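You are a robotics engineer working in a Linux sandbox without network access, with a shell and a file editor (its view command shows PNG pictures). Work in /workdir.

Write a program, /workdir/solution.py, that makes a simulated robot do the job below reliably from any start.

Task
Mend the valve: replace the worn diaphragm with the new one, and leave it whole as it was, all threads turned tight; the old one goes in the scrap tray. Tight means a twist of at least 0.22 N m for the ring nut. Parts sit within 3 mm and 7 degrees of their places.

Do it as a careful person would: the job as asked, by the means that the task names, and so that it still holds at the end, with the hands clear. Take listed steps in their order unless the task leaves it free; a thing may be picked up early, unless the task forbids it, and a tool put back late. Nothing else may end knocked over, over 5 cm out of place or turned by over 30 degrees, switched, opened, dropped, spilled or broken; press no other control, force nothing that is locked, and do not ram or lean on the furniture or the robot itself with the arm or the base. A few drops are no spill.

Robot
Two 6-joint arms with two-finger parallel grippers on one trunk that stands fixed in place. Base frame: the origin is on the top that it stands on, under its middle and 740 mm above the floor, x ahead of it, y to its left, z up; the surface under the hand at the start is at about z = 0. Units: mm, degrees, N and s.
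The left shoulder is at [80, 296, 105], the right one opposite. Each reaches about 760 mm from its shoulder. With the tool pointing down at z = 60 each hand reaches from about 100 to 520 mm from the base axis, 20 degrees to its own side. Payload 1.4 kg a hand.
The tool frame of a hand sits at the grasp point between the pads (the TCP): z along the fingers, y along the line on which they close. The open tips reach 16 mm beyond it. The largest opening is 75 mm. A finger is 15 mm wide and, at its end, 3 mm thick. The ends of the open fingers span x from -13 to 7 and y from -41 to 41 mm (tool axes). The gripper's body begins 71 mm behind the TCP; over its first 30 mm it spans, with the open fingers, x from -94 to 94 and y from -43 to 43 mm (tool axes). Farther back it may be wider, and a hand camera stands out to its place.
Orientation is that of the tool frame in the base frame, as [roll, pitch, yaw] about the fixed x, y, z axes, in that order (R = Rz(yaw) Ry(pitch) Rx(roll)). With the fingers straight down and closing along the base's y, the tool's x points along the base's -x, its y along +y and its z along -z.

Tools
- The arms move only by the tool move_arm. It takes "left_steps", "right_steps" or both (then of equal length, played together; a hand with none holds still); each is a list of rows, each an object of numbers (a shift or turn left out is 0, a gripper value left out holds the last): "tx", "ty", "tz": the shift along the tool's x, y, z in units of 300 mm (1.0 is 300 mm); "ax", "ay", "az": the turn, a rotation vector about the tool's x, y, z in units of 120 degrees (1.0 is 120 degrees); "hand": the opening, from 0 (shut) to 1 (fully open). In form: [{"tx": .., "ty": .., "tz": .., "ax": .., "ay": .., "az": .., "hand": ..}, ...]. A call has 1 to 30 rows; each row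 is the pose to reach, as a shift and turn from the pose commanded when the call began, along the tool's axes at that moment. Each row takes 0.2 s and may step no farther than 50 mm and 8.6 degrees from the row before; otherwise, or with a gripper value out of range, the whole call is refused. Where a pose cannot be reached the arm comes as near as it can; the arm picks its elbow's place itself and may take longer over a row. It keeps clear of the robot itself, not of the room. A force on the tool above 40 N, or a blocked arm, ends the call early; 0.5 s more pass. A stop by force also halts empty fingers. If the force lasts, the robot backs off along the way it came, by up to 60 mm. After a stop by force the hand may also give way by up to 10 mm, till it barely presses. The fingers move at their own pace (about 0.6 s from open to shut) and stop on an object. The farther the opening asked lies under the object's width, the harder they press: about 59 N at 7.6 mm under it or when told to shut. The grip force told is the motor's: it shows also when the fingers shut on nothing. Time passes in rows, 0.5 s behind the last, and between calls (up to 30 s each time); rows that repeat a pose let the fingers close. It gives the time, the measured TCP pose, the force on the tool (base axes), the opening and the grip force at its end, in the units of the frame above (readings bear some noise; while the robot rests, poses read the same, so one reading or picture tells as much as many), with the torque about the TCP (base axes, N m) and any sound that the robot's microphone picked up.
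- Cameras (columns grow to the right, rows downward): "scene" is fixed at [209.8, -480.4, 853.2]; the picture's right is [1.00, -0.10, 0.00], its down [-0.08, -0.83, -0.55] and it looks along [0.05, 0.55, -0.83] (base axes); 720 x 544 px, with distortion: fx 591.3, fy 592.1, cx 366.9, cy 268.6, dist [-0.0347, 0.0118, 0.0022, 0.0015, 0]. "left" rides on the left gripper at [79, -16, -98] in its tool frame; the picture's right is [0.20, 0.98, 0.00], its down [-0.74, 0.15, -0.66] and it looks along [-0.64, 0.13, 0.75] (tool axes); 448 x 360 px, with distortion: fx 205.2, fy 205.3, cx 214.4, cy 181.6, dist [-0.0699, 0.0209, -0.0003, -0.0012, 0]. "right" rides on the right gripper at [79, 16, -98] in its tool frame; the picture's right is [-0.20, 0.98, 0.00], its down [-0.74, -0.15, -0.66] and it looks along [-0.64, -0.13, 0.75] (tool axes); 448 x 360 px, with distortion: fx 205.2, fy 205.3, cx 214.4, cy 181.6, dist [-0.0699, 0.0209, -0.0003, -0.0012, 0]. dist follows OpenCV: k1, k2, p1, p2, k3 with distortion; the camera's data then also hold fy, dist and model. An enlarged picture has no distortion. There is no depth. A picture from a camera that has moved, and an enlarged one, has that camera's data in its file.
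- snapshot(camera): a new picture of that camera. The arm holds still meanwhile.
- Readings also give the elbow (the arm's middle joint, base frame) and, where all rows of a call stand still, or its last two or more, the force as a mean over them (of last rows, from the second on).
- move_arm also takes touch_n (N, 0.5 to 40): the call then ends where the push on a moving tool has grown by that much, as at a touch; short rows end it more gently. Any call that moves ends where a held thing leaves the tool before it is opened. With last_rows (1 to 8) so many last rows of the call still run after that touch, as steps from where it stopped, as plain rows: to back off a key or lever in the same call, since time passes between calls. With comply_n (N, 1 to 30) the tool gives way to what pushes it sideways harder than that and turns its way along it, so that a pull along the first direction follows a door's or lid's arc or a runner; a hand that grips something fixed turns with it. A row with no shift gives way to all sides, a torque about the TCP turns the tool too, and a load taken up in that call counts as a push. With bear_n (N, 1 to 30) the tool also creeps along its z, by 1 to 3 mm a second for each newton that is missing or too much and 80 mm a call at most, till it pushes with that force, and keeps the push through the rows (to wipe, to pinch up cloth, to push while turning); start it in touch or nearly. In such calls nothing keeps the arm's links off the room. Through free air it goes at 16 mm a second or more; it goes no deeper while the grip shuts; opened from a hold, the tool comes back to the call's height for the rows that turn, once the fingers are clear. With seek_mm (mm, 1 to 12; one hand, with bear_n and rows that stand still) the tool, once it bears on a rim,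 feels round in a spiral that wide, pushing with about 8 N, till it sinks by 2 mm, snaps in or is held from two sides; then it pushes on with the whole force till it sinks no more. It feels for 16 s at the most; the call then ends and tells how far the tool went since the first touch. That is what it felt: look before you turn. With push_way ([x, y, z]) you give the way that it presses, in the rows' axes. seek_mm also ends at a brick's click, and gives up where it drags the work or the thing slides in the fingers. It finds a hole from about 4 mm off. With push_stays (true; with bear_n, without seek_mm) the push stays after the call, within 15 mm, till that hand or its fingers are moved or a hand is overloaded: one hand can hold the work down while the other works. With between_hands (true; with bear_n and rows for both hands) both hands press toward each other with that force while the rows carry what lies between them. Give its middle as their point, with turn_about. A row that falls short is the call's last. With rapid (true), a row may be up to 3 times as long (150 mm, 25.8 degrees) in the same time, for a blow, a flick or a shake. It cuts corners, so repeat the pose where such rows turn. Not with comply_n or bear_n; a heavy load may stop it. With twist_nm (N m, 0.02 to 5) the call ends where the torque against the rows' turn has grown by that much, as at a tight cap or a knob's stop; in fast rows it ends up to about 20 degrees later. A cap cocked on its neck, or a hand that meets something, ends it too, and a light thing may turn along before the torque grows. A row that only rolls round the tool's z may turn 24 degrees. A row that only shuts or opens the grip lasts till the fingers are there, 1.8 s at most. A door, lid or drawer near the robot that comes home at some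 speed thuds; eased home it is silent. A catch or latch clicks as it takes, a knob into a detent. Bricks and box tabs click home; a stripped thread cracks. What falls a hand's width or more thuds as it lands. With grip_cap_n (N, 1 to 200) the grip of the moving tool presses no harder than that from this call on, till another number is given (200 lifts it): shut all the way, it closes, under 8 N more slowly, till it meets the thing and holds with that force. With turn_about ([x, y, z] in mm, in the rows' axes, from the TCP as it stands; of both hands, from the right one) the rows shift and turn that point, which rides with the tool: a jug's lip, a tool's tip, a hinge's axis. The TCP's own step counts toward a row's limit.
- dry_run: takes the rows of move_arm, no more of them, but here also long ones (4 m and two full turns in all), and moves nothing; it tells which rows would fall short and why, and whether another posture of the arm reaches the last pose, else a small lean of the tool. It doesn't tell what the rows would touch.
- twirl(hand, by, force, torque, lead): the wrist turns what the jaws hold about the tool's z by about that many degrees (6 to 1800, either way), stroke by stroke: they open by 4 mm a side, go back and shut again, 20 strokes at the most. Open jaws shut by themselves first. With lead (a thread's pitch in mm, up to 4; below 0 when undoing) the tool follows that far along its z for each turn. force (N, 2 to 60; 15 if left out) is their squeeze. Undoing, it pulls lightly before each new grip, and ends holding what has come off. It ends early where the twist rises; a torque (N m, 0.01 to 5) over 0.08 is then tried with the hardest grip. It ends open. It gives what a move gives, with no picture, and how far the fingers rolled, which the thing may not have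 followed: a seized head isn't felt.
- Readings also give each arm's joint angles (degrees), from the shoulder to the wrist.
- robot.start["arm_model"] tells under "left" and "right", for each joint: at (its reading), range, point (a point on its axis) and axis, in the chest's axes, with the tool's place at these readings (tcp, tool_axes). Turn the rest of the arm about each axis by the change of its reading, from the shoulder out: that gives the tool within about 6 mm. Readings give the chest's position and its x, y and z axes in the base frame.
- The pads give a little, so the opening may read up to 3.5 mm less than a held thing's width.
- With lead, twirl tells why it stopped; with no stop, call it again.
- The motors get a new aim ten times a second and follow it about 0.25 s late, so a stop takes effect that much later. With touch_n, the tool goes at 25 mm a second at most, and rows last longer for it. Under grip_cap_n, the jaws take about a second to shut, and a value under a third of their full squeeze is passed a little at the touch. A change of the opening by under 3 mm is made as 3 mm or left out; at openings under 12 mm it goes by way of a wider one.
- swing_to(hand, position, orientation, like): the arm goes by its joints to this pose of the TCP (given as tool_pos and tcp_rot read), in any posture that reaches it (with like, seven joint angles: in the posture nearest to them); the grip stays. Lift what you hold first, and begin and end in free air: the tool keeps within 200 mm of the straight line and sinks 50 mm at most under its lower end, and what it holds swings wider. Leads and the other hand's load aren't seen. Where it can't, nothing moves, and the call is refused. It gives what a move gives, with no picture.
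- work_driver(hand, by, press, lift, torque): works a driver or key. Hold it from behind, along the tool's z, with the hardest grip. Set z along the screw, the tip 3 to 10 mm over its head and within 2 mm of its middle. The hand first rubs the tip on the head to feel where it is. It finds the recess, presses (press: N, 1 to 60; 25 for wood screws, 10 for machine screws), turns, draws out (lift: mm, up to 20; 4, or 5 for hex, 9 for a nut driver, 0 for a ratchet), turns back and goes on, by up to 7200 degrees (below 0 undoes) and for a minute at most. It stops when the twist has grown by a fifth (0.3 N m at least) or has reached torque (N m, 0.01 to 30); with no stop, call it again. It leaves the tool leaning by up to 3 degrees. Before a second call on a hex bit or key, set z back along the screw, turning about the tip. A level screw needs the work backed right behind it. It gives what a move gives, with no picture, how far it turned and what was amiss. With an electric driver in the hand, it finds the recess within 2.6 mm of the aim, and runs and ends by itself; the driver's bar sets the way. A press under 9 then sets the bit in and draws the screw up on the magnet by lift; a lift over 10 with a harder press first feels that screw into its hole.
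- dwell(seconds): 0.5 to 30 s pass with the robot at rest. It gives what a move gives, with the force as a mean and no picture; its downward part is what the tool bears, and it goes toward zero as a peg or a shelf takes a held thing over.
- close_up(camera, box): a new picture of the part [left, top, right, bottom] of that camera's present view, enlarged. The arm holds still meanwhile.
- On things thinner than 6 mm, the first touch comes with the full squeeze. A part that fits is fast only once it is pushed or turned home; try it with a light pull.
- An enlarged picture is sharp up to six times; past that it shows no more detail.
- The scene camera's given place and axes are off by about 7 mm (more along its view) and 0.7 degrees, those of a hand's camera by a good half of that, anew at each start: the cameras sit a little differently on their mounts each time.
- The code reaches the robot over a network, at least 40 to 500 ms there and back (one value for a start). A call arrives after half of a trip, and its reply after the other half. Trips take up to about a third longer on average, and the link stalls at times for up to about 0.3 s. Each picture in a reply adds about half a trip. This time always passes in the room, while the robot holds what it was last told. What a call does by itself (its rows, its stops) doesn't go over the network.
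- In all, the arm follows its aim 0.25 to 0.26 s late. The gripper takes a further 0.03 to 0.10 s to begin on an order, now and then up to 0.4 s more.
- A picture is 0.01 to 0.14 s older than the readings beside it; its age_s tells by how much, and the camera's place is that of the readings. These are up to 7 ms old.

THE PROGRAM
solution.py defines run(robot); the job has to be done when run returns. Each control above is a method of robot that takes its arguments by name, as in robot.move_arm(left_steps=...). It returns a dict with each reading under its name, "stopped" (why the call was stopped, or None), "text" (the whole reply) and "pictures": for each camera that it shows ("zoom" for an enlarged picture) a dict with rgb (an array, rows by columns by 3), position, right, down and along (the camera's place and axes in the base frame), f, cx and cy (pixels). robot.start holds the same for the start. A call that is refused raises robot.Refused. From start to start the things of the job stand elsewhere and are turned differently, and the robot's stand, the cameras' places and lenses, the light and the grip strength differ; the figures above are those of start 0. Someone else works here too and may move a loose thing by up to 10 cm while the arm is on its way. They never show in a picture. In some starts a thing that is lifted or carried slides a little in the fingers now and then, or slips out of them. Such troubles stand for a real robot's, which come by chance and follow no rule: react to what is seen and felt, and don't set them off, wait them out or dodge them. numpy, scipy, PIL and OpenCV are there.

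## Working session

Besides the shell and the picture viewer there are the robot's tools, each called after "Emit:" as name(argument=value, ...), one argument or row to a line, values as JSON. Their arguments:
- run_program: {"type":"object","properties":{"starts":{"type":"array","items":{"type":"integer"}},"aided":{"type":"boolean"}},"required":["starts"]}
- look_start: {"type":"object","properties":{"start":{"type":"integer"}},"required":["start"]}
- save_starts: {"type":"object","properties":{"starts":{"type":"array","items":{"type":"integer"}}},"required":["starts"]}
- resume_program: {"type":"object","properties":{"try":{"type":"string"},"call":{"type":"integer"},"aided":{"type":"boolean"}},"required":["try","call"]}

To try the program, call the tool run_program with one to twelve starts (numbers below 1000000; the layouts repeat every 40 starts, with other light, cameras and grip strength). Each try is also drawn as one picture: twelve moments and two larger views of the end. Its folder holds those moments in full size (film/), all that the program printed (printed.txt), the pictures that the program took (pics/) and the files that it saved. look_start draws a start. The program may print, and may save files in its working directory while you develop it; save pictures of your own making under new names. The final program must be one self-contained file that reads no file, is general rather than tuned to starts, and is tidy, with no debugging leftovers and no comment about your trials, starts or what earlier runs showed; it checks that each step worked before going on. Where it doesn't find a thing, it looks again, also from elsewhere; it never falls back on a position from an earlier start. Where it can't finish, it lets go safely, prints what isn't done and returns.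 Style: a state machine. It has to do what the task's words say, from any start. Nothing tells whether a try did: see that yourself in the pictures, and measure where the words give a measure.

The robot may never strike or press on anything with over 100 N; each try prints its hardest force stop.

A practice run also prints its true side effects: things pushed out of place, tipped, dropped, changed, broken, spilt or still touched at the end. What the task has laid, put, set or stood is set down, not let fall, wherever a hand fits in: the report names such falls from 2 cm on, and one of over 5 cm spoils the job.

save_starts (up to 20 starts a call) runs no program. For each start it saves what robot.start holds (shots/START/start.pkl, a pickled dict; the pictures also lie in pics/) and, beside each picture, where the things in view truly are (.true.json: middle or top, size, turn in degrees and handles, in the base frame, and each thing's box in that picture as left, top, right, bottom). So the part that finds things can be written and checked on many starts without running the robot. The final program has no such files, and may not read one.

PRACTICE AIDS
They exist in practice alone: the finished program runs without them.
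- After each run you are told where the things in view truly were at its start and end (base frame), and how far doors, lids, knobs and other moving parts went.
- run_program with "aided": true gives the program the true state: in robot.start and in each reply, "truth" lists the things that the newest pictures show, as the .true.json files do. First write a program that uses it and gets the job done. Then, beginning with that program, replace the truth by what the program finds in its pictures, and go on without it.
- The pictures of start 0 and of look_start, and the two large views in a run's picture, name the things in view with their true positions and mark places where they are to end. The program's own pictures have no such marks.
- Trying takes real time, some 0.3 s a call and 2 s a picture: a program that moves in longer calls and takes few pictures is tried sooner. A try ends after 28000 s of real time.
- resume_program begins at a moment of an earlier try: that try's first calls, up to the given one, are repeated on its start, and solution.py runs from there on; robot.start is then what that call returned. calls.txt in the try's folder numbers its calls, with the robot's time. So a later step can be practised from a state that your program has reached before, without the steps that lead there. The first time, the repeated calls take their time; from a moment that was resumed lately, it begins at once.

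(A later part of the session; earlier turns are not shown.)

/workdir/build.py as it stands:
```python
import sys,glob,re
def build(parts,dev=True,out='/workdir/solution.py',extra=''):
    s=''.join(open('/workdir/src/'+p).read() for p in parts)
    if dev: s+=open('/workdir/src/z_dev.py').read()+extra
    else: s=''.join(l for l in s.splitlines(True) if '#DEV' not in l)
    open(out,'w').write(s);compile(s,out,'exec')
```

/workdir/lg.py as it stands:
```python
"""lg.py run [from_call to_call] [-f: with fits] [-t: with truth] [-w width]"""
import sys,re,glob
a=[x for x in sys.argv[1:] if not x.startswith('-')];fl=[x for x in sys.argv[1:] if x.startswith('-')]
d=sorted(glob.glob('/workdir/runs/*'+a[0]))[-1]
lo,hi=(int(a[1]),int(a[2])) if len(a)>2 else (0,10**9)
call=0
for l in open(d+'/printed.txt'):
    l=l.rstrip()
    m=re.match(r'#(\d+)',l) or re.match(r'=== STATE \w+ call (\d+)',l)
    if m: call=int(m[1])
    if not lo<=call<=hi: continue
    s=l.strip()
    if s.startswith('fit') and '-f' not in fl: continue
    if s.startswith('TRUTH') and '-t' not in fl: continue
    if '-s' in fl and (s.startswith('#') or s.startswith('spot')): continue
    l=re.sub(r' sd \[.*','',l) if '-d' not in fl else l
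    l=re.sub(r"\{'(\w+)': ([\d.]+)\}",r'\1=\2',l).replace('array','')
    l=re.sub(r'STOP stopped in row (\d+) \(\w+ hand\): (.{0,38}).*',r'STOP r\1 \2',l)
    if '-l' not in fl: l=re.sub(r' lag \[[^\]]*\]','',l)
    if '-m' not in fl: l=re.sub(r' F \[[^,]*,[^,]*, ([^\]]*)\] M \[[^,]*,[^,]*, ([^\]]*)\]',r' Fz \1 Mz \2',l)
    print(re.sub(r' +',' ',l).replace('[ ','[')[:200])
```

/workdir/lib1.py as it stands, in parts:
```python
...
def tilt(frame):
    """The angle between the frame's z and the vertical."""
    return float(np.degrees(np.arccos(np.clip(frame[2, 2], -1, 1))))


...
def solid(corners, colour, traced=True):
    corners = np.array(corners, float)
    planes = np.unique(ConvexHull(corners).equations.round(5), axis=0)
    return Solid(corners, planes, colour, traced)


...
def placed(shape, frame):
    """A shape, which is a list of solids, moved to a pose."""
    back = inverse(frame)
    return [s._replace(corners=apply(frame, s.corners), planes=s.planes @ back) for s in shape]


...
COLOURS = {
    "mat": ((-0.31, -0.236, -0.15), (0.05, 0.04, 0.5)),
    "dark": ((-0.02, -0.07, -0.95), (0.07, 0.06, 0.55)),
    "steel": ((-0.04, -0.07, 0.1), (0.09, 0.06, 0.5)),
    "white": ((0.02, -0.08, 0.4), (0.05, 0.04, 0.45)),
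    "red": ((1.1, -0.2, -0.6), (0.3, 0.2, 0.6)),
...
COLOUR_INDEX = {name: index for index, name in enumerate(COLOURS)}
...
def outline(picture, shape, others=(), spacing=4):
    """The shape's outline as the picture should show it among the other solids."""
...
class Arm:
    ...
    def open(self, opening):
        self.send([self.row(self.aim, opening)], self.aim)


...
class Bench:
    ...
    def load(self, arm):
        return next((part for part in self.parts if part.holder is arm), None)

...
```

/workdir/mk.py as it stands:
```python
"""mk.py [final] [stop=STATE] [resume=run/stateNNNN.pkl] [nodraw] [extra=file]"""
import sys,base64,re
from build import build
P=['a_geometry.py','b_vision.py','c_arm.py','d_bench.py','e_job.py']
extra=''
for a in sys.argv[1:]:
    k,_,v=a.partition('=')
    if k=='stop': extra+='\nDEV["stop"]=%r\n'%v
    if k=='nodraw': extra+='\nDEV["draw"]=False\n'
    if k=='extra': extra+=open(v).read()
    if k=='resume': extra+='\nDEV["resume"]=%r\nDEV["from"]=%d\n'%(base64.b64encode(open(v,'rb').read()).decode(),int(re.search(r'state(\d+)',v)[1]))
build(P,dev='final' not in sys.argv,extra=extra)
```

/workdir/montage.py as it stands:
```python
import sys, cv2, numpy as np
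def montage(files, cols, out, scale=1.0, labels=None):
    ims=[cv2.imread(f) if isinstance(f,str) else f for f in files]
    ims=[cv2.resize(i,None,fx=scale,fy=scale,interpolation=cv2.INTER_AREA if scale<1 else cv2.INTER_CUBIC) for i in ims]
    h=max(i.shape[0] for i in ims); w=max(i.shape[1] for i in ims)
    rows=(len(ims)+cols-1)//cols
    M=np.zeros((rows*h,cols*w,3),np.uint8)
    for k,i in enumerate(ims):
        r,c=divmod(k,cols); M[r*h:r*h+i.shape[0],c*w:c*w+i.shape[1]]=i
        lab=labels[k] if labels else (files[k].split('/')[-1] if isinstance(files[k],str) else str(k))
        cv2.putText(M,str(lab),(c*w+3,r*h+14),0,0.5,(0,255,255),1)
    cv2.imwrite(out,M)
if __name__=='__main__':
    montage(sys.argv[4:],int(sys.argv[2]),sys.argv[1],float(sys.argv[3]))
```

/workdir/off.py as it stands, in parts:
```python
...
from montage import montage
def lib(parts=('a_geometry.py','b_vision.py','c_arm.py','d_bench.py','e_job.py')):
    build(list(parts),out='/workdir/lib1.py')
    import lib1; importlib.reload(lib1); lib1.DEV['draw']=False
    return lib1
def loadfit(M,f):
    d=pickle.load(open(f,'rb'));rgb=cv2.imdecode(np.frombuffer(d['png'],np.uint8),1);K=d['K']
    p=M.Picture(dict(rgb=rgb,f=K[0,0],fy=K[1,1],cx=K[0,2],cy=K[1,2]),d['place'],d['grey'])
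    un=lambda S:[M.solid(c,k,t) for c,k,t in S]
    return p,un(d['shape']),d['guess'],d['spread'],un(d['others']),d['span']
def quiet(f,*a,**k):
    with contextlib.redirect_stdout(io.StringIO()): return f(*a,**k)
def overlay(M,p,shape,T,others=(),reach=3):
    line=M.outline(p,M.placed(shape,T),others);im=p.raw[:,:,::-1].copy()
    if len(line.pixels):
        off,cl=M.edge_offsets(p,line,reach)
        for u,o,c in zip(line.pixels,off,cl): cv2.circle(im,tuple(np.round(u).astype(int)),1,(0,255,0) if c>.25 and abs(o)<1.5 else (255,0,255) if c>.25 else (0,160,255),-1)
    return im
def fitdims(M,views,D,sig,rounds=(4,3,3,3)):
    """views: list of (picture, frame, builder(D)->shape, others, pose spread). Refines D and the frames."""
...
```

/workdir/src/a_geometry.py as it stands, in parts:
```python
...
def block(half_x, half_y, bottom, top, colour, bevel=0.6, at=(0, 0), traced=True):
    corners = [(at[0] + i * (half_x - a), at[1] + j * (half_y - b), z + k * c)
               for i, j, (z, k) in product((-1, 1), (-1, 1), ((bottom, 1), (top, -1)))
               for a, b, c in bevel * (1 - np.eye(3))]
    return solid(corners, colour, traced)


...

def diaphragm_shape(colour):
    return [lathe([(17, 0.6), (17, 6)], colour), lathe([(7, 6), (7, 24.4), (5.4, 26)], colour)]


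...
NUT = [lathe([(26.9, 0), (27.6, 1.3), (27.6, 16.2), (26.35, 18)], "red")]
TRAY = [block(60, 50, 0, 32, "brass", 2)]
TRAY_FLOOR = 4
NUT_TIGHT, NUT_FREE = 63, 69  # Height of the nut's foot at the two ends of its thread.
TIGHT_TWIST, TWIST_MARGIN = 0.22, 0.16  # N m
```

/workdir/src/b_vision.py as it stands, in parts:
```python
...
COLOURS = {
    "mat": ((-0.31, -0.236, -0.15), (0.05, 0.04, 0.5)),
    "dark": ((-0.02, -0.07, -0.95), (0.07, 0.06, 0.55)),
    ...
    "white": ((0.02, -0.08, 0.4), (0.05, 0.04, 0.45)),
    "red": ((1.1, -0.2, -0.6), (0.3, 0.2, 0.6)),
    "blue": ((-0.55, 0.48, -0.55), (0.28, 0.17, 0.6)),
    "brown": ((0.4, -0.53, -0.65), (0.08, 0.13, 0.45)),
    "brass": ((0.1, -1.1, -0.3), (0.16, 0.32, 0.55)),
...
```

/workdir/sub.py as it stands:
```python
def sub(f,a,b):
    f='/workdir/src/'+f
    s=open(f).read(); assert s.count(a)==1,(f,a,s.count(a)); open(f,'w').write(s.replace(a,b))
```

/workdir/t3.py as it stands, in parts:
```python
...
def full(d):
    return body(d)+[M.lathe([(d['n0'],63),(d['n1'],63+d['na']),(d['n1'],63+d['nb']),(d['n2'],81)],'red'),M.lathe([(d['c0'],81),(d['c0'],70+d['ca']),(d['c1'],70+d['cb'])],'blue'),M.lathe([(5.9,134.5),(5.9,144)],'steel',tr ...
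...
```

View /workdir/view/m.png

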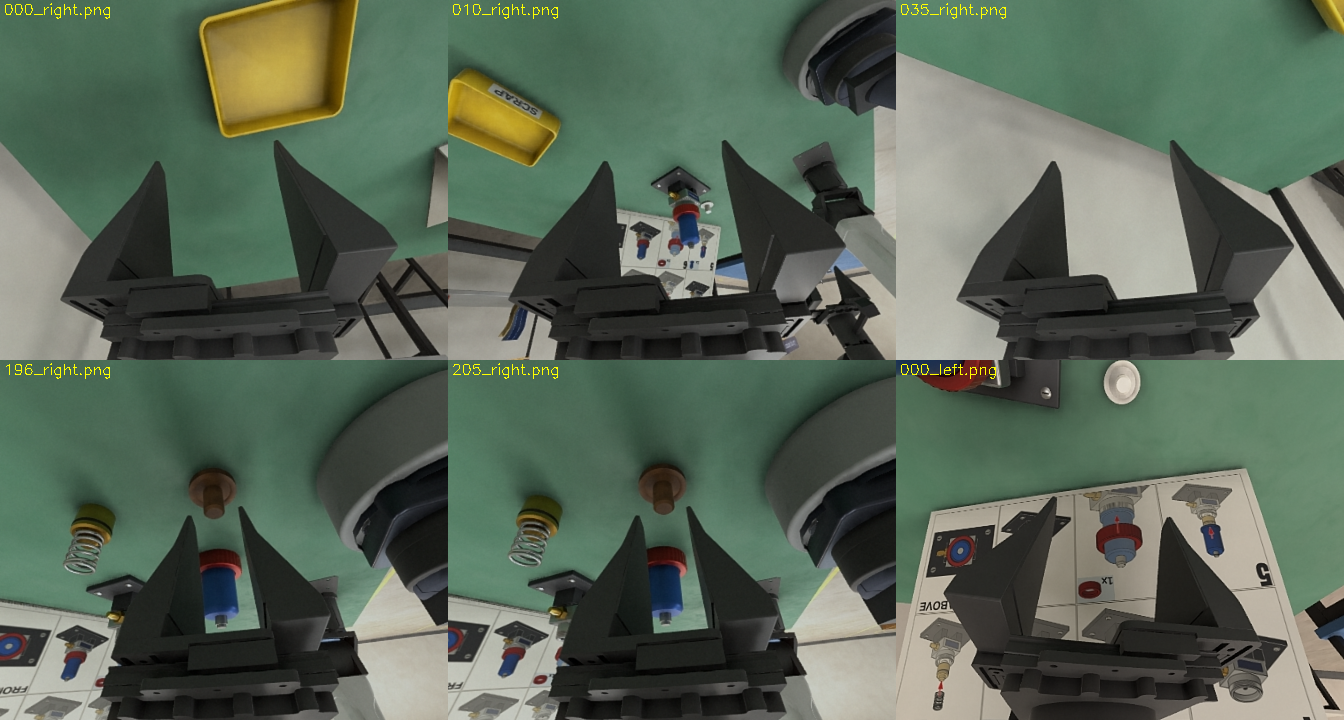

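```bash
cd /workdir && cat > colstat.py <<'E'
"""colstat.py runs...: colour statistics of the fitted things"""
from off import *
import os
M=lib();np.set_printoptions(suppress=True,precision=2,linewidth=200)
D={k:[] for k in M.COLOURS}
for r in sys.argv[1:]:
  F=sorted(glob.glob(r+'/fit*_measure.jpg')+glob.glob(r+'/fit*_calibrate.jpg'))[:32]
  for f in F:
    p,sh,g,sp,ot,span=loadfit(M,f.rsplit('_',1)[0]+'.pkl')
    T,sc=quiet(M.locate,p,sh,g,sp,ot,span)
    if sc<0.4: continue
    line=M.outline(p,M.placed(sh,T),ot)
    get=lambda d:p.traits[tuple((line.pixels+d*line.normals).round().astype(int).clip(0,np.array(p.rgb.shape[1::-1])-1).T[::-1])]
    a,b=get(-4),get(4)
    for k,i in M.COLOUR_INDEX.items():
        D[k].append(a[line.inside==i])
        if k=='mat': D[k].append(b[line.outside==i])
D={k:np.vstack(v) for k,v in D.items()}
im=np.full((900,1300,3),255,np.uint8)
col=dict(mat=(0,160,0),dark=(0,0,0),steel=(140,140,140),white=(255,0,255),red=(0,0,255),blue=(255,0,0),brown=(0,70,150),brass=(0,200,220))
px=lambda c:(int(450+c[0]*350),int(300-c[1]*300))
for k,v in D.items():
    print(k,len(v),'' if not len(v) else np.percentile(v,[5,25,50,75,95],axis=0).T.round(2).tolist())
    for c in v[::max(1,len(v)//2500)]: cv2.circle(im,px(c),1,col[k],-1)
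for k,(m,s) in M.COLOURS.items(): cv2.ellipse(im,px(m),(int(s[0]*700),int(s[1]*600)),0,0,360,(255,200,0),2)
cv2.imwrite('view/m.png',im)
E
python3 colstat.py runs/019_start0 runs/019_start39
```

```text
mat 7676 [[-0.35, -0.33, -0.31, -0.27, 0.03], [-0.27, -0.25, -0.23, -0.21, -0.11], [-0.77, -0.47, -0.26, -0.09, 0.34]]
dark 4431 [[-0.14, -0.08, -0.0, 0.01, 0.03], [-0.15, -0.1, -0.06, -0.03, -0.02], [-1.26, -0.84, -0.63, -0.35, -0.12]]
steel 2704 [[-0.24, -0.15, 0.0, 0.02, 0.04], [-0.16, -0.11, -0.08, -0.05, 0.48], [-0.96, -0.52, -0.03, 0.19, 0.58]]
white 0 
red 886 [[0.45, 0.7, 0.9, 1.07, 1.21], [-0.34, -0.3, -0.26, -0.2, -0.14], [-0.94, -0.68, -0.56, -0.39, -0.19]]
blue 496 [[-0.64, -0.5, -0.32, -0.12, -0.03], [0.15, 0.29, 0.38, 0.47, 0.6], [-2.02, -0.85, -0.51, -0.37, -0.2]]
brown 2033 [[0.23, 0.29, 0.32, 0.36, 0.4], [-0.71, -0.54, -0.44, -0.28, -0.22], [-1.22, -0.96, -0.59, -0.26, -0.09]]
brass 777 [[-0.09, -0.03, 0.04, 0.21, 0.31], [-1.45, -1.14, -0.95, -0.73, -0.16], [-1.56, -0.71, -0.51, -0.2, 0.1]]
```

View /workdir/view/m.png

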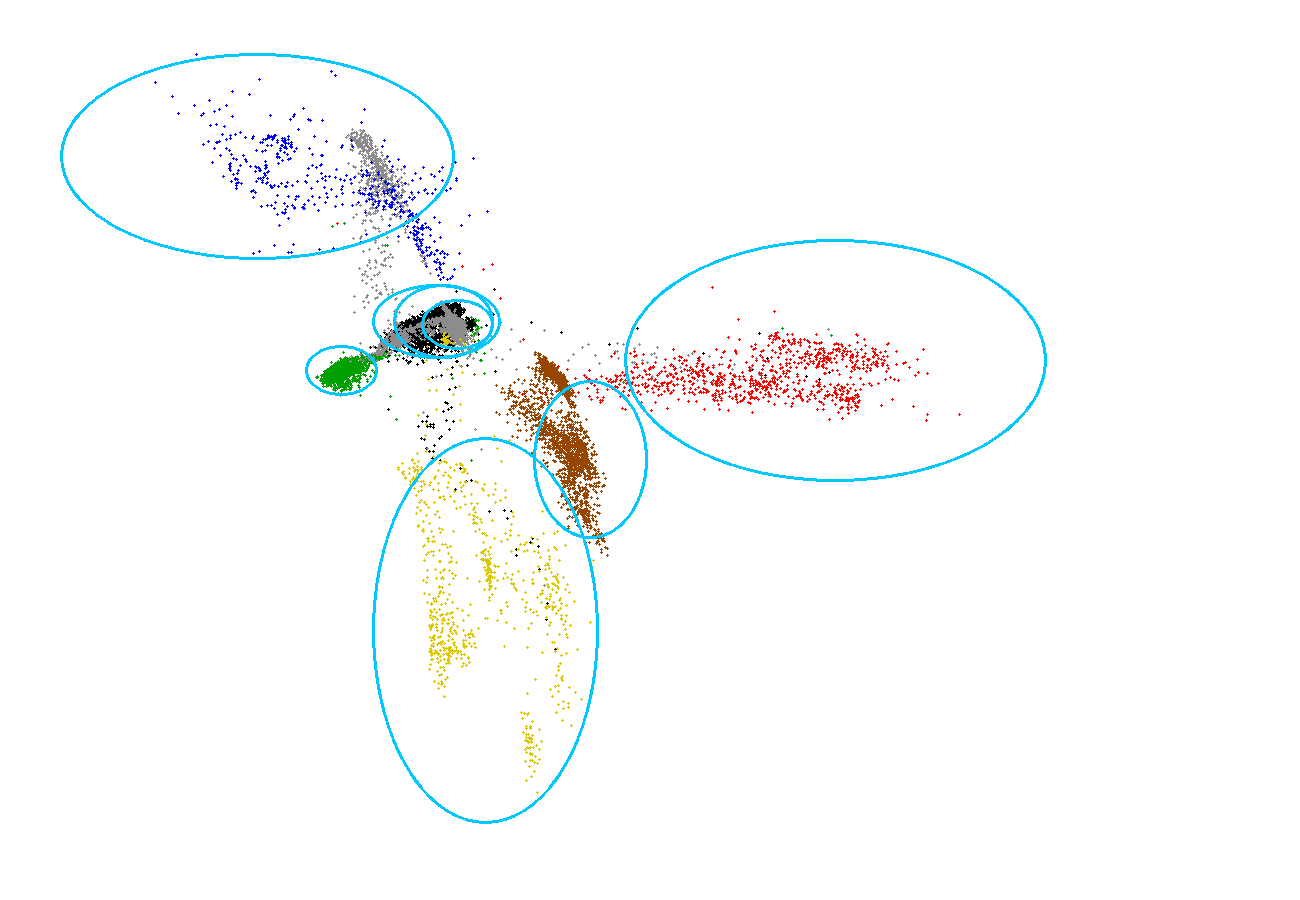

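```bash
cd /workdir && python3 - <<'E'
from sub import sub
sub('b_vision.py','"mat": ((-0.31, -0.236, -0.15), (0.05, 0.04, 0.5))','"mat": ((-0.29, -0.225, -0.2), (0.06, 0.045, 0.5))')
sub('b_vision.py','"brown": ((0.4, -0.53, -0.65), (0.08, 0.13, 0.45))','"brown": ((0.33, -0.44, -0.55), (0.09, 0.18, 0.5))')
sub('b_vision.py','"blue": ((-0.55, 0.48, -0.55), (0.28, 0.17, 0.6))','"blue": ((-0.5, 0.45, -0.55), (0.28, 0.18, 0.6))')
sub('b_vision.py','"red": ((1.1, -0.2, -0.6), (0.3, 0.2, 0.6))','"red": ((1.0, -0.22, -0.6), (0.3, 0.18, 0.6))')
E
cat > t7.py <<'E'
from off import *
M=lib();np.set_printoptions(suppress=True,precision=2,linewidth=200)
ims=[]
for r,n in (('019_start0',48),('019_start0',49),('019_start39',52),('019_start39',54),('019_start39',55),('019_start39',32)):
    try: p,sh,g,sp,ot,span=loadfit(M,f'runs/{r}/fit{n:03d}.pkl')
    except Exception as e: print(e); continue
    T,sc=quiet(M.locate,p,sh,g,sp,ot,span)
    print(n,sc,T[:3,3]);cv2.imwrite(f'view/o{n}.png',overlay(M,p,sh,T,ot));ims.append(f'view/o{n}.png')
print(' '.join(ims))
E
python3 t7.py; ls runs/019_start39/pics | tail -12; python3 montage.py view/m.png 3 0.9 view/o48.png view/o49.png view/o52.png view/o32.png $(ls runs/019_start39/pics/*zoom.png | tail -2)
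```

```text
48 0.9916666666666667 [114.96 -18.99   0.76]
49 0.9829545454545454 [114.79 -19.05   1.32]
52 0.643979057591623 [ 367.87 -136.15    3.54]
54 0.0 [ 368.95 -138.05    7.41]
[Errno 2] No such file or directory: 'runs/019_start39/fit055.pkl'
32 0.1038961038961039 [ 373.34 -124.98   -1.  ]
view/o48.png view/o49.png view/o52.png view/o54.png view/o32.png
205_scene.json
205_scene.png
206_scene.json
206_scene.png
207_scene.json
207_scene.png
208_scene.json
208_scene.png
209_scene.json
209_scene.png
210_scene.json
210_scene.png
```

View /workdir/view/m.png

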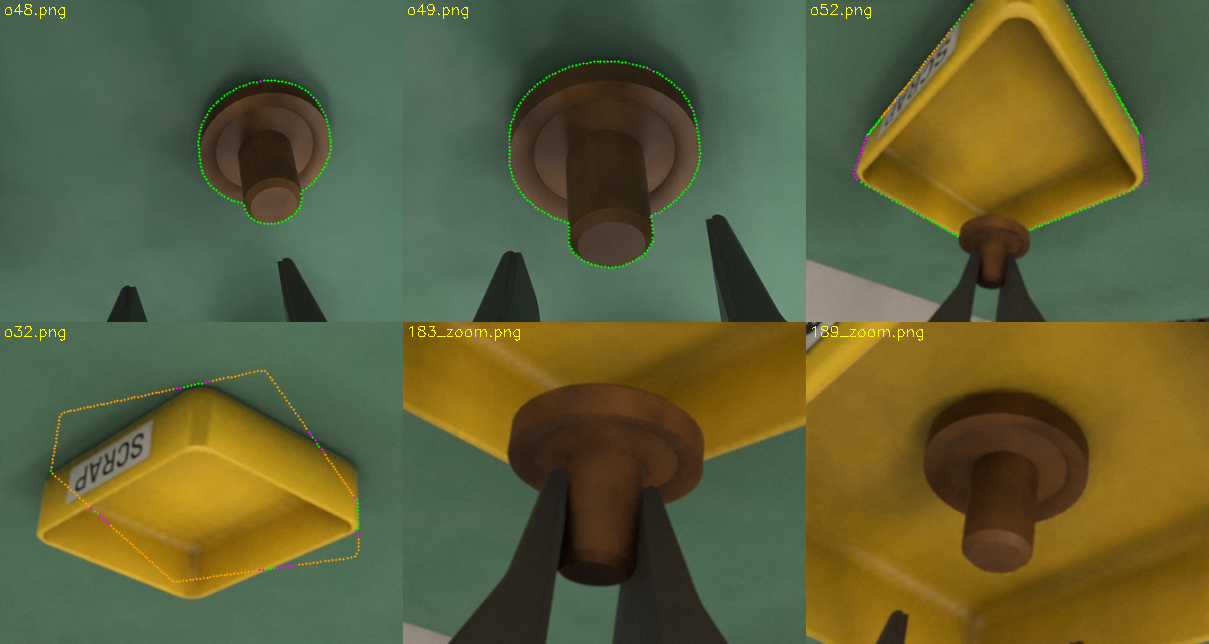

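```bash
cd /workdir && cat > t8.py <<'E'
from off import *
import re
M=lib();np.set_printoptions(suppress=True,precision=2,linewidth=200)
def tray(D):
    A=np.radians(np.arange(4.5,360,9));C=np.c_[np.cos(A),np.sin(A)]
    P=[]
    for z,t in ((0,D['taper']),(D['top'],0)):
        P+= [(*p,z) for p in np.sign(C)*(np.array([D['hx'],D['hy']])-D['r'])+C*(D['r']-t)]
    return [M.solid(P,'brass')]
D=dict(hx=60,hy=50,r=9,top=32,taper=0);views=[]
for r in glob.glob('runs/01[89]_*'):
    best={}
    for f in sorted(glob.glob(r+'/fit*.pkl'))[:60]:
        d=pickle.load(open(f,'rb'))
        if len(d['shape'])==1 and d['shape'][0][1]=='brass':
            p,sh,g,sp,ot,span=loadfit(M,f)
            T,sc=quiet(M.locate,p,tray(D),g,sp,ot,span)
            k=hash(d['png'])
            if sc>0.6 and sc>best.get(k,(0,))[0]: best[k]=(sc,p,T,ot,f)
    for sc,p,T,ot,f in best.values(): print(f,round(sc,2),T[:3,3],M.tilt(T));views.append((p,T,tray,ot,(5,5,5,2,2,2)))
D,fr=fitdims(M,views,D,[.05,2,4,2,3])
print([T[2,3].round(1) for T in fr])
E
python3 t8.py
```

```text
runs/018_start7/fit024.pkl 0.99 [ 375.85 -140.69    4.62] 1.1207848063999102
runs/019_start0/fit024.pkl 0.96 [ 382.29 -220.24   -0.81] 0.4999618883351254
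runs/018_start19/fit023.pkl 0.9 [ 392.5  -253.87   -1.74] 2.4037519455340703
runs/018_start0/fit022.pkl 0.97 [ 383.4  -219.71    0.88] 0.3920353426310319
runs/018_start6/fit032.pkl 0.93 [ 215.2  -483.06   -3.81] 1.476588634041418
runs/019_start39/fit030.pkl 0.84 [ 378.32 -143.7    -1.06] 0.6547952485994564
runs/019_start39/fit052.pkl 0.66 [ 368.66 -137.13    1.47] 0.5195913386525598
runs/018_start12/fit025.pkl 0.86 [ 378.18 -143.36   -1.41] 0.9383201741256013
inl 0.89 med 0.10
inl 0.90 med 0.08
inl 0.90 med 0.08
inl 0.90 med 0.08
hx 60.01±0.05; hy 50.20±0.10; r 10.73±0.34; top 30.68±0.28; taper 1.22±0.16
[np.float64(9.4), np.float64(3.6), np.float64(1.1), np.float64(5.0), np.float64(-0.2), np.float64(3.8), np.float64(4.0), np.float64(3.4)]
```

```bash
cd /workdir && sed -i "s/for z,t in ((0,D\['taper'\]),(D\['top'\],0)):/for z,t in ((0,D['taper']),(D['taper'],0),(D['top'],0)):/; s/r=9,top=32,taper=0/r=10,top=32,taper=2/; s/\[.05,2,4,2,3\]/[.05,.05,4,.5,3]/" t8.py && python3 t8.py
```

```text
runs/018_start7/fit024.pkl 0.97 [ 373.19 -137.44    6.12] 1.3243871859297036
runs/019_start0/fit024.pkl 0.91 [ 382.8  -219.93   -1.22] 0.8381571180620873
runs/018_start19/fit024.pkl 0.92 [ 390.83 -253.6    -1.09] 1.5232041349866199
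runs/018_start0/fit021.pkl 0.91 [ 384.06 -219.66    0.32] 0.7831309115221072
runs/018_start6/fit032.pkl 0.97 [ 214.81 -482.44   -3.08] 1.8144197157355124
runs/019_start39/fit029.pkl 0.85 [ 373.93 -138.39    1.85] 0.6435865171429652
runs/019_start39/fit052.pkl 0.68 [ 368.07 -136.51    1.93] 0.49580077769788294
runs/018_start12/fit025.pkl 0.87 [ 373.79 -138.08    1.5 ] 0.8909821296510504
inl 0.90 med 0.07
inl 0.91 med 0.07
inl 0.90 med 0.07
inl 0.91 med 0.07
hx 60.00±0.05; hy 49.99±0.05; r 10.11±0.30; top 31.94±0.38; taper 3.70±0.41
[np.float64(10.3), np.float64(1.6), np.float64(-0.8), np.float64(3.2), np.float64(-2.4), np.float64(4.4), np.float64(2.4), np.float64(4.1)]
```

```bash
cd /workdir && python3 - <<'E'
from sub import sub
sub('a_geometry.py','''def diaphragm_shape(colour):''','''def tray_shape():
    """A floor and four walls, each of which reaches half way round its corners."""
    shape = [block(54, 44, 0, TRAY_FLOOR, "brass", traced=False)]
    for side in range(4):
        angles = np.radians(45 + 90 * side + np.linspace(0, 90, 6))
        ways = np.c_[np.cos(angles), np.sin(angles)]
        shape.append(solid([(*corner, z) for radius, z in ((6.3, 0), (10, 3.7), (10, 32))
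                            for corner in np.sign(ways) * (50, 40) + radius * ways], "brass"))
    return shape


def diaphragm_shape(colour):''')
sub('a_geometry.py','''TRAY = [block(60, 50, 0, 32, "brass", 2)]
TRAY_FLOOR = 4
''','''TRAY_FLOOR = 4
TRAY = tray_shape()
''')
E
cat > t7.py <<'E'
from off import *
M=lib();np.set_printoptions(suppress=True,precision=2,linewidth=200)
for r,n in (('019_start39',52),('019_start39',29),('018_start7',24),('018_start6',32),('018_start19',24),('018_start12',25)):
    p,sh,g,sp,ot,span=loadfit(M,f'runs/{r}/fit{n:03d}.pkl')
    T,sc=quiet(M.locate,p,M.TRAY,g,sp,ot,span)
    print(n,sc,T[:3,3])
    if n==52: tray=M.placed(M.TRAY,T)
p,sh,g,sp,ot,span=loadfit(M,f'runs/019_start39/fit054.pkl')
ot=[s for s in ot if not(s.colour=='brass' and np.ptp(s.corners[:,0])>80)]+tray
T,sc=quiet(M.locate,p,sh,g,sp,ot,span);print(sc,T[:3,3])
E
python3 t7.py; python3 mk.py
```

```text
52 0.8021390374331551 [ 367.47 -135.86    2.44]
29 0.18614718614718614 [ 368.98 -131.85   -0.62]
24 0.7574468085106383 [ 374.04 -137.72    4.87]
32 0.9905660377358491 [ 214.31 -481.67   -2.03]
24 0.9230769230769231 [ 389.3  -253.31   -0.44]
25 0.9659574468085106 [ 370.   -133.46    4.05]
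0.6538461538461539 [ 368.32 -137.41    7.3 ]
```

Emit:
run_program(
  starts=[0,39,30,6],
  aided=true,
)

```text
start 0: the program ran to its end; ended at 370 s after 263 calls; force stops 0; side effects: dv new is still touched; picture: runs/020_start0/film.png
truly, at the start (base frame, mm): new diaphragm middle [318.0, 217.0, 13.0], turned -49.0 degrees; air cylinder middle [310.0, 100.0, 107.0], turned -90.0 degrees; ring nut middle [310.0, 100.0, 72.0], turned -90.0 degrees; scrap tray top [370.0, -230.0, 4.0], turned -90.0 degrees; scrap tray middle [370.0, -230.0, 16.0], turned -90.0 degrees; leaflet middle [528.0, 212.0, 133.0], turned -71.0 degrees
truly, at the end (base frame, mm): new diaphragm middle [309.0, 100.0, 75.0], turned -70.0 degrees; valve piston middle [205.0, -43.0, 15.0], turned -78.0 degrees; return spring middle [205.0, -43.0, 36.0], turned -78.0 degrees; air cylinder middle [165.0, 77.0, 37.0], turned -116.0 degrees; ring nut middle [165.0, 78.0, 9.0], turned -21.0 degrees; worn diaphragm middle [370.0, -230.0, 17.0], turned 165.0 degrees; scrap tray top [370.0, -230.0, 4.0], turned -90.0 degrees; leaflet middle [528.0, 212.0, 133.0], turned -71.0 degrees; scrap tray middle [370.0, -230.0, 16.0], turned -90.0 degrees
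   TRUTH new diaphragm ([309.0, 100.0, 75.0], 1) -70.0
#246 [358] l shift<glide<fit n5 {'touch_n': 6}: at [310.7 110.   86.1] lag [-1.   1.1 -9.1  0.5  0.2 -0. ] F [2.7, -1.1, 6.8] M [0.06, 0.13, -0.03] w 13.1 g 22.9  
     fit 80 measure  n 306 inl 0.98 x [ 0.03 -0.05 -0.26  0.01  0.02  0.05] sd [0.13 0.09 0.23 0.18 0.27 0.12]
Trouble: the new diaphragm is not seen in the fingers
=== STATE FIT_DIAPHRAGM call 250 real 496 error [('left', array([-0. ,  3.7,  2.9,  1.3, -2.4, -0.1])), ('right', array([ 0. , -0. , -3.9,  1.4,  2.4, -0. ]))]
        TRUTH new diaphragm ([307.0, 101.0, 91.0], 0) -70.0
#251 [361] l go<cross<travel n2 : at [309.4 112.  103.1] lag [ 1.3 -1.9  9.2 -0.5 -0.6  0. ] F [0.3, 0.2, -2.4] M [-0.04, -0.12, 0.03] w 13.1 g 23.3  
        TRUTH new diaphragm ([309.0, 100.0, 101.0], 1) -70.0
#252 [362] l go<cross<travel n2 : at [310.8 110.3 111.9] lag [-0.4  0.3  0.3  0.1 -0.1 -0. ] F [-1.6, 1.7, -2.4] M [-0.03, -0.01, -0.02] w 13.1 g 22.8  
        TRUTH new diaphragm ([310.0, 99.0, 101.0], 1) -70.0
#253 [363] l go<cross<travel n1 : at [311.4 109.5 111.9] lag [-1.   1.1 -5.2  0.3  0.1 -0. ] F [-1.3, 2.7, -1.3] M [-0.06, -0.04, -0.08] w 13.1 g 23.0  
     fit 81 measure  n 336 inl 0.97 x [ 0.05  0.34  0.18  0.05 -0.01 -0.01] sd [0.11 0.09 0.22 0.17 0.22 0.11]
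     fit 82 measure  n 131 inl 0.95 x [ 0.01  0.   -0.01 -0.02  0.07 -0.  ] sd [0.21 0.09 0.21 0.46 0.62 0.01]
        TRUTH new diaphragm ([308.0, 100.0, 88.0], 1) -70.0
#256 [365] l settle<fit<<lambda> n3 : at [309.6 110.5  99.6] lag [-0.2  0.4 -3.7  0.1 -0.1 -0. ] F [1.1, -0.6, 1.4] M [0.04, 0.06, -0.01] w 13.1 g 23.3  
     fit 83 measure  n 306 inl 0.98 x [-0.06  0.08  0.31  0.04  0.04  0.01] sd [0.13 0.1  0.25 0.19 0.28 0.11]
     fit 84 measure  n 131 inl 0.95 x [-0.   -0.    0.   -0.   -0.02 -0.  ] sd [0.22 0.09 0.22 0.47 0.63 0.01]
        TRUTH new diaphragm ([309.0, 100.0, 75.0], 1) -70.0
#259 [368] l shift<glide<fit n5 {'touch_n': 6}: at [311.1 109.7  86. ] lag [-1.1  1.2 -9.3  0.3  0.4 -0. ] F [0.6, 0.0, -0.5] M [0.03, 0.01, 0.01] w 13.1 g 23.4 STOP stopped in row 5 (left hand): the force on the tool changed by as much as was asked; the commanded pose now lies on the row's line, as far along as the tool got 
     fit 85 measure  n 308 inl 0.98 x [ 0.09 -0.05 -0.33 -0.01 -0.   -0.02] sd [0.12 0.09 0.22 0.18 0.28 0.12]
Trouble: the new diaphragm is not seen in the fingers
Not done: new diaphragm fitted; piston and spring fitted; air cylinder fitted; ring nut tight; hands clear

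start 39: the program ran to its end; ended at 289 s after 196 calls; force stops 0; side effects: dv new is still touched; picture: runs/020_start39/film.png
truly, at the start (base frame, mm): new diaphragm middle [233.0, 83.0, 13.0], turned -37.0 degrees; air cylinder middle [310.0, 200.0, 107.0], turned -90.0 degrees; ring nut middle [310.0, 200.0, 72.0], turned -90.0 degrees; scrap tray top [370.0, -130.0, 4.0], turned -90.0 degrees; leaflet middle [500.0, 287.0, 133.0], turned -92.0 degrees; scrap tray middle [370.0, -130.0, 16.0], turned -90.0 degrees
truly, at the end (base frame, mm): new diaphragm middle [309.0, 201.0, 95.0], turned -7.0 degrees; valve piston middle [353.0, 41.0, 15.0], turned -110.0 degrees; return spring middle [353.0, 41.0, 36.0], turned -110.0 degrees; air cylinder middle [309.0, 357.0, 37.0], turned -55.0 degrees; ring nut middle [309.0, 358.0, 9.0], turned 38.0 degrees; leaflet middle [500.0, 287.0, 133.0], turned -92.0 degrees; scrap tray middle [370.0, -130.0, 16.0], turned -90.0 degrees
23.9  
     fit 64 measure  n 317 inl 0.98 x [-0.16  0.25 -0.18  0.01 -0.02 -0.  ] sd [0.15 0.09 0.26 0.16 0.33 0.11]
     fit 65 measure  n 126 inl 0.41 x [ 1.67  0.26  3.42 -0.04  0.34 -0.  ] sd [1.6  0.25 1.63 0.89 2.06 0.01]
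     fit 66 measure  n 140 inl 0.28 x [-9.92 -0.48 -9.71 -0.05 -1.47  0.  ] sd [0.88 0.39 1.1  1.33 2.35 0.01]
Trouble: the new diaphragm is not seen in the fingers
=== STATE FIT_DIAPHRAGM call 184 real 408 error [('left', array([ 1. ,  0.2,  0.2,  0.2,  0.9, -0.4])), ('right', array([ 0. ,  0. , -5. , -0.9,  3.5, -0. ]))]
        TRUTH new diaphragm ([308.0, 201.0, 98.0], 1) -7.0
#185 [283] l go<cross<travel n2 : at [307.9 200.8 109.1] lag [ 0.6 -0.8  3.  -0.2 -0.1  0.5] F [-1.5, 0.3, -2.2] M [0.01, -0.07, -0.03] w 12.9 g 23.8  
        TRUTH new diaphragm ([310.0, 201.0, 98.0], 1) -7.0
#186 [284] l go<cross<travel n1 : at [309.3 200.2 109.1] lag [-0.8 -0.2 -2.5 -0.   0.2  0.5] F [0.8, -1.7, 0.9] M [0.04, 0.01, -0.02] w 12.9 g 23.3  
     fit 67 measure  n 317 inl 1.00 x [-0.18 -0.12 -0.03 -0.01 -0.08 -0.09] sd [0.14 0.09 0.26 0.16 0.31 0.11]
     fit 68 measure  n 126 inl 0.44 x [ 1.79  0.24  3.31 -0.03  0.43 -0.  ] sd [1.55 0.23 1.56 0.86 2.   0.01]
     fit 69 measure  n 135 inl 0.30 x [ -7.73  -0.22 -10.91   0.36   2.77  -0.  ] sd [0.96 0.41 1.17 1.42 2.31 0.01]
Trouble: the new diaphragm is not seen in the fingers
=== STATE FIT_DIAPHRAGM call 190 real 415 error [('left', array([ 1.2,  0.4,  0.2,  0.2,  1. , -0.3])), ('right', array([ 0. ,  0. , -5. , -0.9,  3.5, -0. ]))]
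        TRUTH new diaphragm ([309.0, 201.0, 98.0], 1) -7.0
#191 [286] l go<cross<travel n2 : at [309.  199.7 109.4] lag [-0.5  0.2  2.6 -0.1  0.1  0.5] F [4.2, -1.4, 1.0] M [-0.03, -0.08, -0.05] w 12.9 g 23.9  
        TRUTH new diaphragm ([309.0, 201.0, 96.0], 1) -7.0
#192 [287] l go<cross<travel n1 : at [309.4 200.  106.9] lag [-0.9 -0.1 -0.3 -0.   0.2  0.4] F [2.6, -0.7, 1.5] M [0.05, 0.06, -0.01] w 12.9 g 23.2  
     fit 70 measure  n 318 inl 0.96 x [ 0.   -0.33  0.28  0.04  0.09 -0.01] sd [0.15 0.09 0.25 0.17 0.37 0.12]
     fit 71 measure  n 126 inl 0.40 x [ 1.67  0.28  3.42 -0.01  0.26 -0.  ] sd [1.61 0.25 1.63 0.89 2.02 0.01]
     fit 72 measure  n 136 inl 0.26 x [-8.98 -0.32 -7.99 -0.02 -1.07  0.  ] sd [0.76 0.35 0.9  1.34 2.47 0.01]
Trouble: the new diaphragm is not seen in the fingers
        TRUTH new diaphragm ([309.0, 201.0, 95.0], 1) -7.0
Not done: new diaphragm fitted; piston and spring fitted; air cylinder fitted; ring nut tight; hands clear

start 30: the program ran to its end; ended at 386 s after 265 calls; force stops 0; side effects: dv new is still touched; picture: runs/020_start30/film.png
truly, at the start (base frame, mm): new diaphragm middle [251.0, 59.0, 13.0], turned 116.0 degrees; air cylinder middle [310.0, 200.0, 107.0], turned -90.0 degrees; ring nut middle [310.0, 200.0, 72.0], turned -90.0 degrees; scrap tray top [370.0, -130.0, 4.0], turned -90.0 degrees; scrap tray middle [370.0, -130.0, 16.0], turned -90.0 degrees; leaflet middle [584.0, 189.0, 133.0], turned -96.0 degrees
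truly, at the end (base frame, mm): new diaphragm middle [309.0, 200.0, 75.0], turned 147.0 degrees; air cylinder middle [310.0, 370.0, 37.0], turned -53.0 degrees; ring nut middle [310.0, 369.0, 9.0], turned 35.0 degrees; worn diaphragm middle [371.0, -133.0, 17.0], turned -120.0 degrees; leaflet middle [584.0, 189.0, 133.0], turned -96.0 degrees; scrap tray middle [370.0, -130.0, 16.0], turned -90.0 degrees
at [308.7 201.7 103.9] lag [-0.3  0.8 -3.9  0.2  0.3 -0.1] F [1.8, -0.2, 2.4] M [0.02, 0.04, -0.01] w 12.7 g 23.6  
        TRUTH new diaphragm ([309.0, 200.0, 86.0], 1) 147.0
#251 [373] l settle<fit<<lambda> n4 : at [308.1 202.9 101.1] lag [-0.1  0.5 -0.8  0.2  0.1 -0.1] F [2.5, -0.4, 2.5] M [0.04, 0.04, -0.06] w 12.7 g 24.2  
        TRUTH new diaphragm ([307.0, 199.0, 87.0], 1) 147.0
#252 [374] l settle<fit<<lambda> n3 : at [306.5 202.1 102.7] lag [ 1.4  1.3 -1.1  0.2 -0.2 -0.1] F [2.4, -0.5, 2.0] M [0.01, 0.08, 0.0] w 12.7 g 23.8  
        TRUTH new diaphragm ([311.0, 201.0, 91.0], 2) 147.0
#253 [376] l settle<fit<<lambda> n4 : at [310.2 203.8 105.6] lag [-1.2  0.4 -3.8  0.3  0.5 -0.2] F [1.8, 0.3, 1.6] M [0.02, 0.03, -0.04] w 12.7 g 23.5  
        TRUTH new diaphragm ([307.0, 201.0, 84.0], 1) 147.0
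#254 [377] l settle<fit<<lambda> n3 : at [306.8 203.6  99.1] lag [ 0.9  0.1  1.8  0.2 -0.2 -0.1] F [2.0, 0.3, 3.3] M [0.04, 0.07, -0.08] w 12.7 g 23.7  
     fit 84 measure  n 319 inl 0.92 x [ 0.08 -0.46 -0.01  0.01  0.01  0.05] sd [0.15 0.09 0.24 0.16 0.39 0.11]
     fit 85 measure  n 136 inl 0.92 x [ 0.09  0.01 -0.05  0.02 -0.03 -0.  ] sd [0.25 0.1  0.27 0.5  0.64 0.01]
        TRUTH new diaphragm ([309.0, 200.0, 91.0], 1) 147.0
#257 [380] l settle<fit<<lambda> n4 : at [308.3 203.6 106.4] lag [ 0.9 -0.  -1.6  0.3  0.1 -0.1] F [2.2, -0.3, 1.7] M [0.0, 0.04, -0.01] w 12.7 g 23.7  
        TRUTH new diaphragm ([308.0, 200.0, 87.0], 1) 147.0
#258 [381] l settle<fit<<lambda> n3 : at [307.9 203.4 102.2] lag [ 1.1  0.2 -0.8  0.3  0.1 -0. ] F [2.0, -0.6, 1.9] M [-0.02, 0.04, -0.03] w 12.7 g 24.2  
     fit 86 measure  n 332 inl 0.93 x [ 0.05  0.46 -0.21 -0.02 -0.02 -0.05] sd [0.14 0.08 0.24 0.14 0.34 0.11]
     fit 87 measure  n 136 inl 0.98 x [-0.08  0.    0.03 -0.05 -0.02 -0.  ] sd [0.21 0.09 0.22 0.43 0.54 0.01]
        TRUTH new diaphragm ([309.0, 200.0, 75.0], 2) 147.0
#261 [384] l shift<glide<fit n5 {'touch_n': 6}: at [308.4 202.9  90.9] lag [ 0.7  0.5 -7.7  0.4  0.6 -0.1] F [0.6, -0.3, 1.6] M [0.03, 0.05, 0.03] w 12.7 g 24.3 STOP stopped in row 5 (left hand): the force on the tool changed by as much as was asked; the commanded pose now lies on the row's line, as far along as the tool got 
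     fit 88 measure  n 343 inl 0.90 x [ 0.15  0.11  0.22 -0.02  0.01  0.09] sd [0.15 0.08 0.22 0.14 0.39 0.11]
Trouble: the new diaphragm is not seen in the fingers
Not done: new diaphragm fitted; piston and spring fitted; air cylinder fitted; ring nut tight; hands clear

start 6: the program ran to its end; ended at 333 s after 255 calls; force stops 0; side effects: dv new is still touched; picture: runs/020_start6/film.png
truly, at the start (base frame, mm): new diaphragm middle [173.0, -31.0, 13.0], turned -64.0 degrees; air cylinder middle [160.0, -150.0, 107.0], turned -90.0 degrees; ring nut middle [160.0, -150.0, 72.0], turned -90.0 degrees; scrap tray top [220.0, -480.0, 4.0], turned -90.0 degrees; leaflet middle [448.0, -116.0, 133.0], turned -102.0 degrees; scrap tray middle [220.0, -480.0, 16.0], turned -90.0 degrees
truly, at the end (base frame, mm): new diaphragm middle [160.0, -150.0, 75.0], turned -36.0 degrees; valve piston middle [290.0, -176.0, 15.0], turned -118.0 degrees; return spring middle [289.0, -176.0, 36.0], turned -118.0 degrees; air cylinder middle [299.0, -43.0, 37.0], turned -100.0 degrees; ring nut middle [299.0, -42.0, 9.0], turned -9.0 degrees; worn diaphragm middle [220.0, -481.0, 17.0], turned 166.0 degrees; leaflet middle [448.0, -116.0, 133.0], turned -102.0 degrees; scrap tray middle [220.0, -480.0, 16.0], turned -90.0 degrees
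4 0.28 0.27 0.32 0.14]
Trouble: the new diaphragm is not seen in the fingers
=== STATE FIT_DIAPHRAGM call 241 real 480 error [('right', array([-1.3, -2.3, -0.2, -1. , -1.2, -0. ])), ('left', array([-0. , -0. ,  3.6,  1.5, -3.1,  0. ]))]
        TRUTH new diaphragm ([158.0, -152.0, 119.0], 1) -36.0
#242 [324] r go<cross<travel n3 : at [ 160.9 -160.5  129.9] lag [ 0.7  2.  -0.4  0.2 -0.1 -0.1] F [0.4, -2.1, -3.6] M [0.06, -0.05, 0.08] w 12.9 g 24.5  
        TRUTH new diaphragm ([159.0, -152.0, 119.0], 1) -36.0
#243 [325] r go<cross<travel n2 : at [ 161.1 -160.2  130.3] lag [ 0.2  1.8 -1.1 -0.2  0.   0.2] F [0.0, -1.6, -2.5] M [0.03, -0.04, 0.02] w 12.9 g 24.8  
        TRUTH new diaphragm ([159.0, -151.0, 101.0], 0) -36.0
#244 [326] r go<cross<travel n2 : at [ 161.7 -159.9  112.1] lag [-0.4  1.5 -5.5  0.1 -0.1  0.4] F [1.0, 3.0, 2.3] M [-0.07, 0.07, -0.01] w 12.9 g 24.5  
        TRUTH new diaphragm ([159.0, -152.0, 101.0], 0) -36.0
     fit 107 measure  n 320 inl 0.83 x [ 1.25 -0.79  0.48 -0.02 -0.16 -0.21] sd [0.15 0.14 0.31 0.24 0.3  0.13]
     fit 108 measure  n 131 inl 0.91 x [-0.01 -0.    0.02  0.01  0.07 -0.  ] sd [0.23 0.09 0.24 0.48 0.67 0.01]
        TRUTH new diaphragm ([159.0, -151.0, 89.0], 1) -36.0
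#247 [328] r settle<fit<<lambda> n3 : at [ 160.6 -157.8   99.2] lag [ 0.5  0.4 -3.5 -0.1 -0.   0.3] F [0.3, 0.3, 1.9] M [-0.02, 0.03, 0.02] w 12.9 g 24.0  
        TRUTH new diaphragm ([159.0, -150.0, 88.0], 1) -36.0
#248 [329] r settle<fit<<lambda> n3 : at [ 161.  -157.8   97.9] lag [ 0.9 -0.3 -1.6 -0.1 -0.1  0.4] F [-1.3, 0.5, 0.4] M [-0.03, -0.02, -0.02] w 12.9 g 24.7  
     fit 109 measure  n 308 inl 0.84 x [-0.61  0.27 -0.56  0.02  0.18  0.08] sd [0.15 0.14 0.32 0.27 0.33 0.13]
     fit 110 measure  n 131 inl 0.91 x [ 0.    0.   -0.01 -0.02 -0.05 -0.  ] sd [0.23 0.09 0.25 0.48 0.66 0.01]
        TRUTH new diaphragm ([160.0, -150.0, 75.0], 1) -36.0
#251 [332] r shift<glide<fit n5 {'touch_n': 6}: at [ 161.7 -156.9   86.2] lag [ 0.5 -1.6 -8.3 -0.3  0.2  0.3] F [-1.3, -1.0, -0.9] M [-0.04, 0.02, 0.04] w 12.9 g 24.6 STOP stopped in row 5 (right hand): the force on the tool changed by as much as was asked; the commanded pose now lies on the row's line, as far along as the tool got 
     fit 111 measure  n 315 inl 0.89 x [-0.57  0.52  0.05  0.02 -0.03  0.1 ] sd [0.15 0.14 0.27 0.26 0.31 0.13]
Trouble: the new diaphragm is not seen in the fingers
Not done: new diaphragm fitted; piston and spring fitted; air cylinder fitted; ring nut tight; hands clear
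```

```bash
cd /workdir && python3 lg.py 020_start39 160 184 -f -t | head -50; python3 montage.py view/m.png 3 0.9 $(ls runs/020_start39/fit06[0-6]*.jpg | head -7) runs/020_start0/fit084_measure.jpg runs/020_start0/fit085_measure.jpg
```

```text
#161 [264] l go<pick<fetch n6 touch_n=15: at [229.5 81.1 44.9] Fz 2.4 Mz 0.06 w 29.9 g 0.2
 fit 56 measure n 178 inl 0.99 x [0.47 0.47 -0.09 0.28 -0.07 0. ]
#163 [266] l shift<pick<fetch n4 touch_n=15: at [232.1 80.7 26.3] Fz 2.2 Mz 0.05 w 29.9 g 0.1
 TRUTH new diaphragm ([234.0, 83.0, 13.0], 0) -37.0
#164 [268] l grip<pick<fetch n1 grip_cap_n=25: at [231.6 80.6 24.8] Fz 1.2 Mz 0.03 w 12.9 g 23.7
 TRUTH new diaphragm ([231.0, 86.0, 37.0], 1) -37.0
#165 [269] l shift<pick<fetch n4 : at [229.9 83.5 49.2] Fz -2.1 Mz -0.01 w 12.9 g 23.6
 fit 57 measure n 133 inl 0.98 x [0.28 0.21 0.11 0.13 0.48 -0. ]
 TRUTH new diaphragm ([307.0, 201.0, 101.0], 1) -7.0
#167 [272] l go<cross<travel n8 : at [306.9 200. 111.2] Fz -2.3 Mz 0.01 w 12.9 g 23.4
 TRUTH new diaphragm ([310.0, 200.0, 101.0], 1) -7.0
#168 [273] l go<cross<travel n1 : at [310. 199.4 111.4] Fz 2.6 Mz 0.02 w 12.9 g 23.4
 fit 58 measure n 321 inl 0.99 x [-0.04 0.03 -0.73 0.04 -0.07 0.1 ]
 fit 59 measure n 126 inl 0.38 x [1.87 0.25 3.26 -0.05 -0. -0. ]
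 fit 60 measure n 139 inl 0.27 x [-9.72 -0.16 -12.35 -0.04 4.09 0. ]
Trouble: the new diaphragm is not seen in the fingers
=== STATE FIT_DIAPHRAGM call 172 real 394 error [('left', ([1.1, 0. , 0.3, 0.3, 0.8, -0.3])), ('right', ([0. , 0. , -5. , -0.9, 3.5, -0. ]))]
#173 [276] l go<cross<travel n2 : at [310. 199.6 112.2] Fz -0.6 Mz 0.01 w 12.9 g 23.3
 TRUTH new diaphragm ([310.0, 200.0, 98.0], 1) -7.0
#174 [277] l go<cross<travel n1 : at [309.7 199.6 109.5] Fz 1.8 Mz -0.04 w 12.9 g 23.7
 fit 61 measure n 316 inl 0.99 x [0.29 -0.41 0.3 0.03 -0.06 0.01]
 fit 62 measure n 126 inl 0.41 x [1.73 0.25 3.37 -0.07 0.27 0. ]
 fit 63 measure n 139 inl 0.24 x [-9.88 -0.46 -9.74 0.09 -0.86 0. ]
Trouble: the new diaphragm is not seen in the fingers
=== STATE FIT_DIAPHRAGM call 178 real 401 error [('left', ([0.7, 0.4, -0. , 0.2, 0.9, -0.4])), ('right', ([0. , 0. , -5. , -0.9, 3.5, -0. ]))]
 TRUTH new diaphragm ([308.0, 201.0, 98.0], 1) -7.0
#179 [279] l go<cross<travel n2 : at [307.7 201.2 109.1] Fz -1.8 Mz -0.03 w 12.9 g 23.0
 TRUTH new diaphragm ([310.0, 200.0, 98.0], 1) -7.0
#180 [280] l go<cross<travel n1 : at [309.4 200.4 109. ] Fz 1.0 Mz -0.01 w 12.9 g 23.9
 fit 64 measure n 317 inl 0.98 x [-0.16 0.25 -0.18 0.01 -0.02 -0. ]
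 fit 65 measure n 126 inl 0.41 x [1.67 0.26 3.42 -0.04 0.34 -0. ]
 fit 66 measure n 140 inl 0.28 x [-9.92 -0.48 -9.71 -0.05 -1.47 0. ]
Trouble: the new diaphragm is not seen in the fingers
=== STATE FIT_DIAPHRAGM call 184 real 408 error [('left', ([1. , 0.2, 0.2, 0.2, 0.9, -0.4])), ('right', ([0. , 0. , -5. , -0.9, 3.5, -0. ]))]
 TRUTH new diaphragm ([308.0, 201.0, 98.0], 1) -7.0
```

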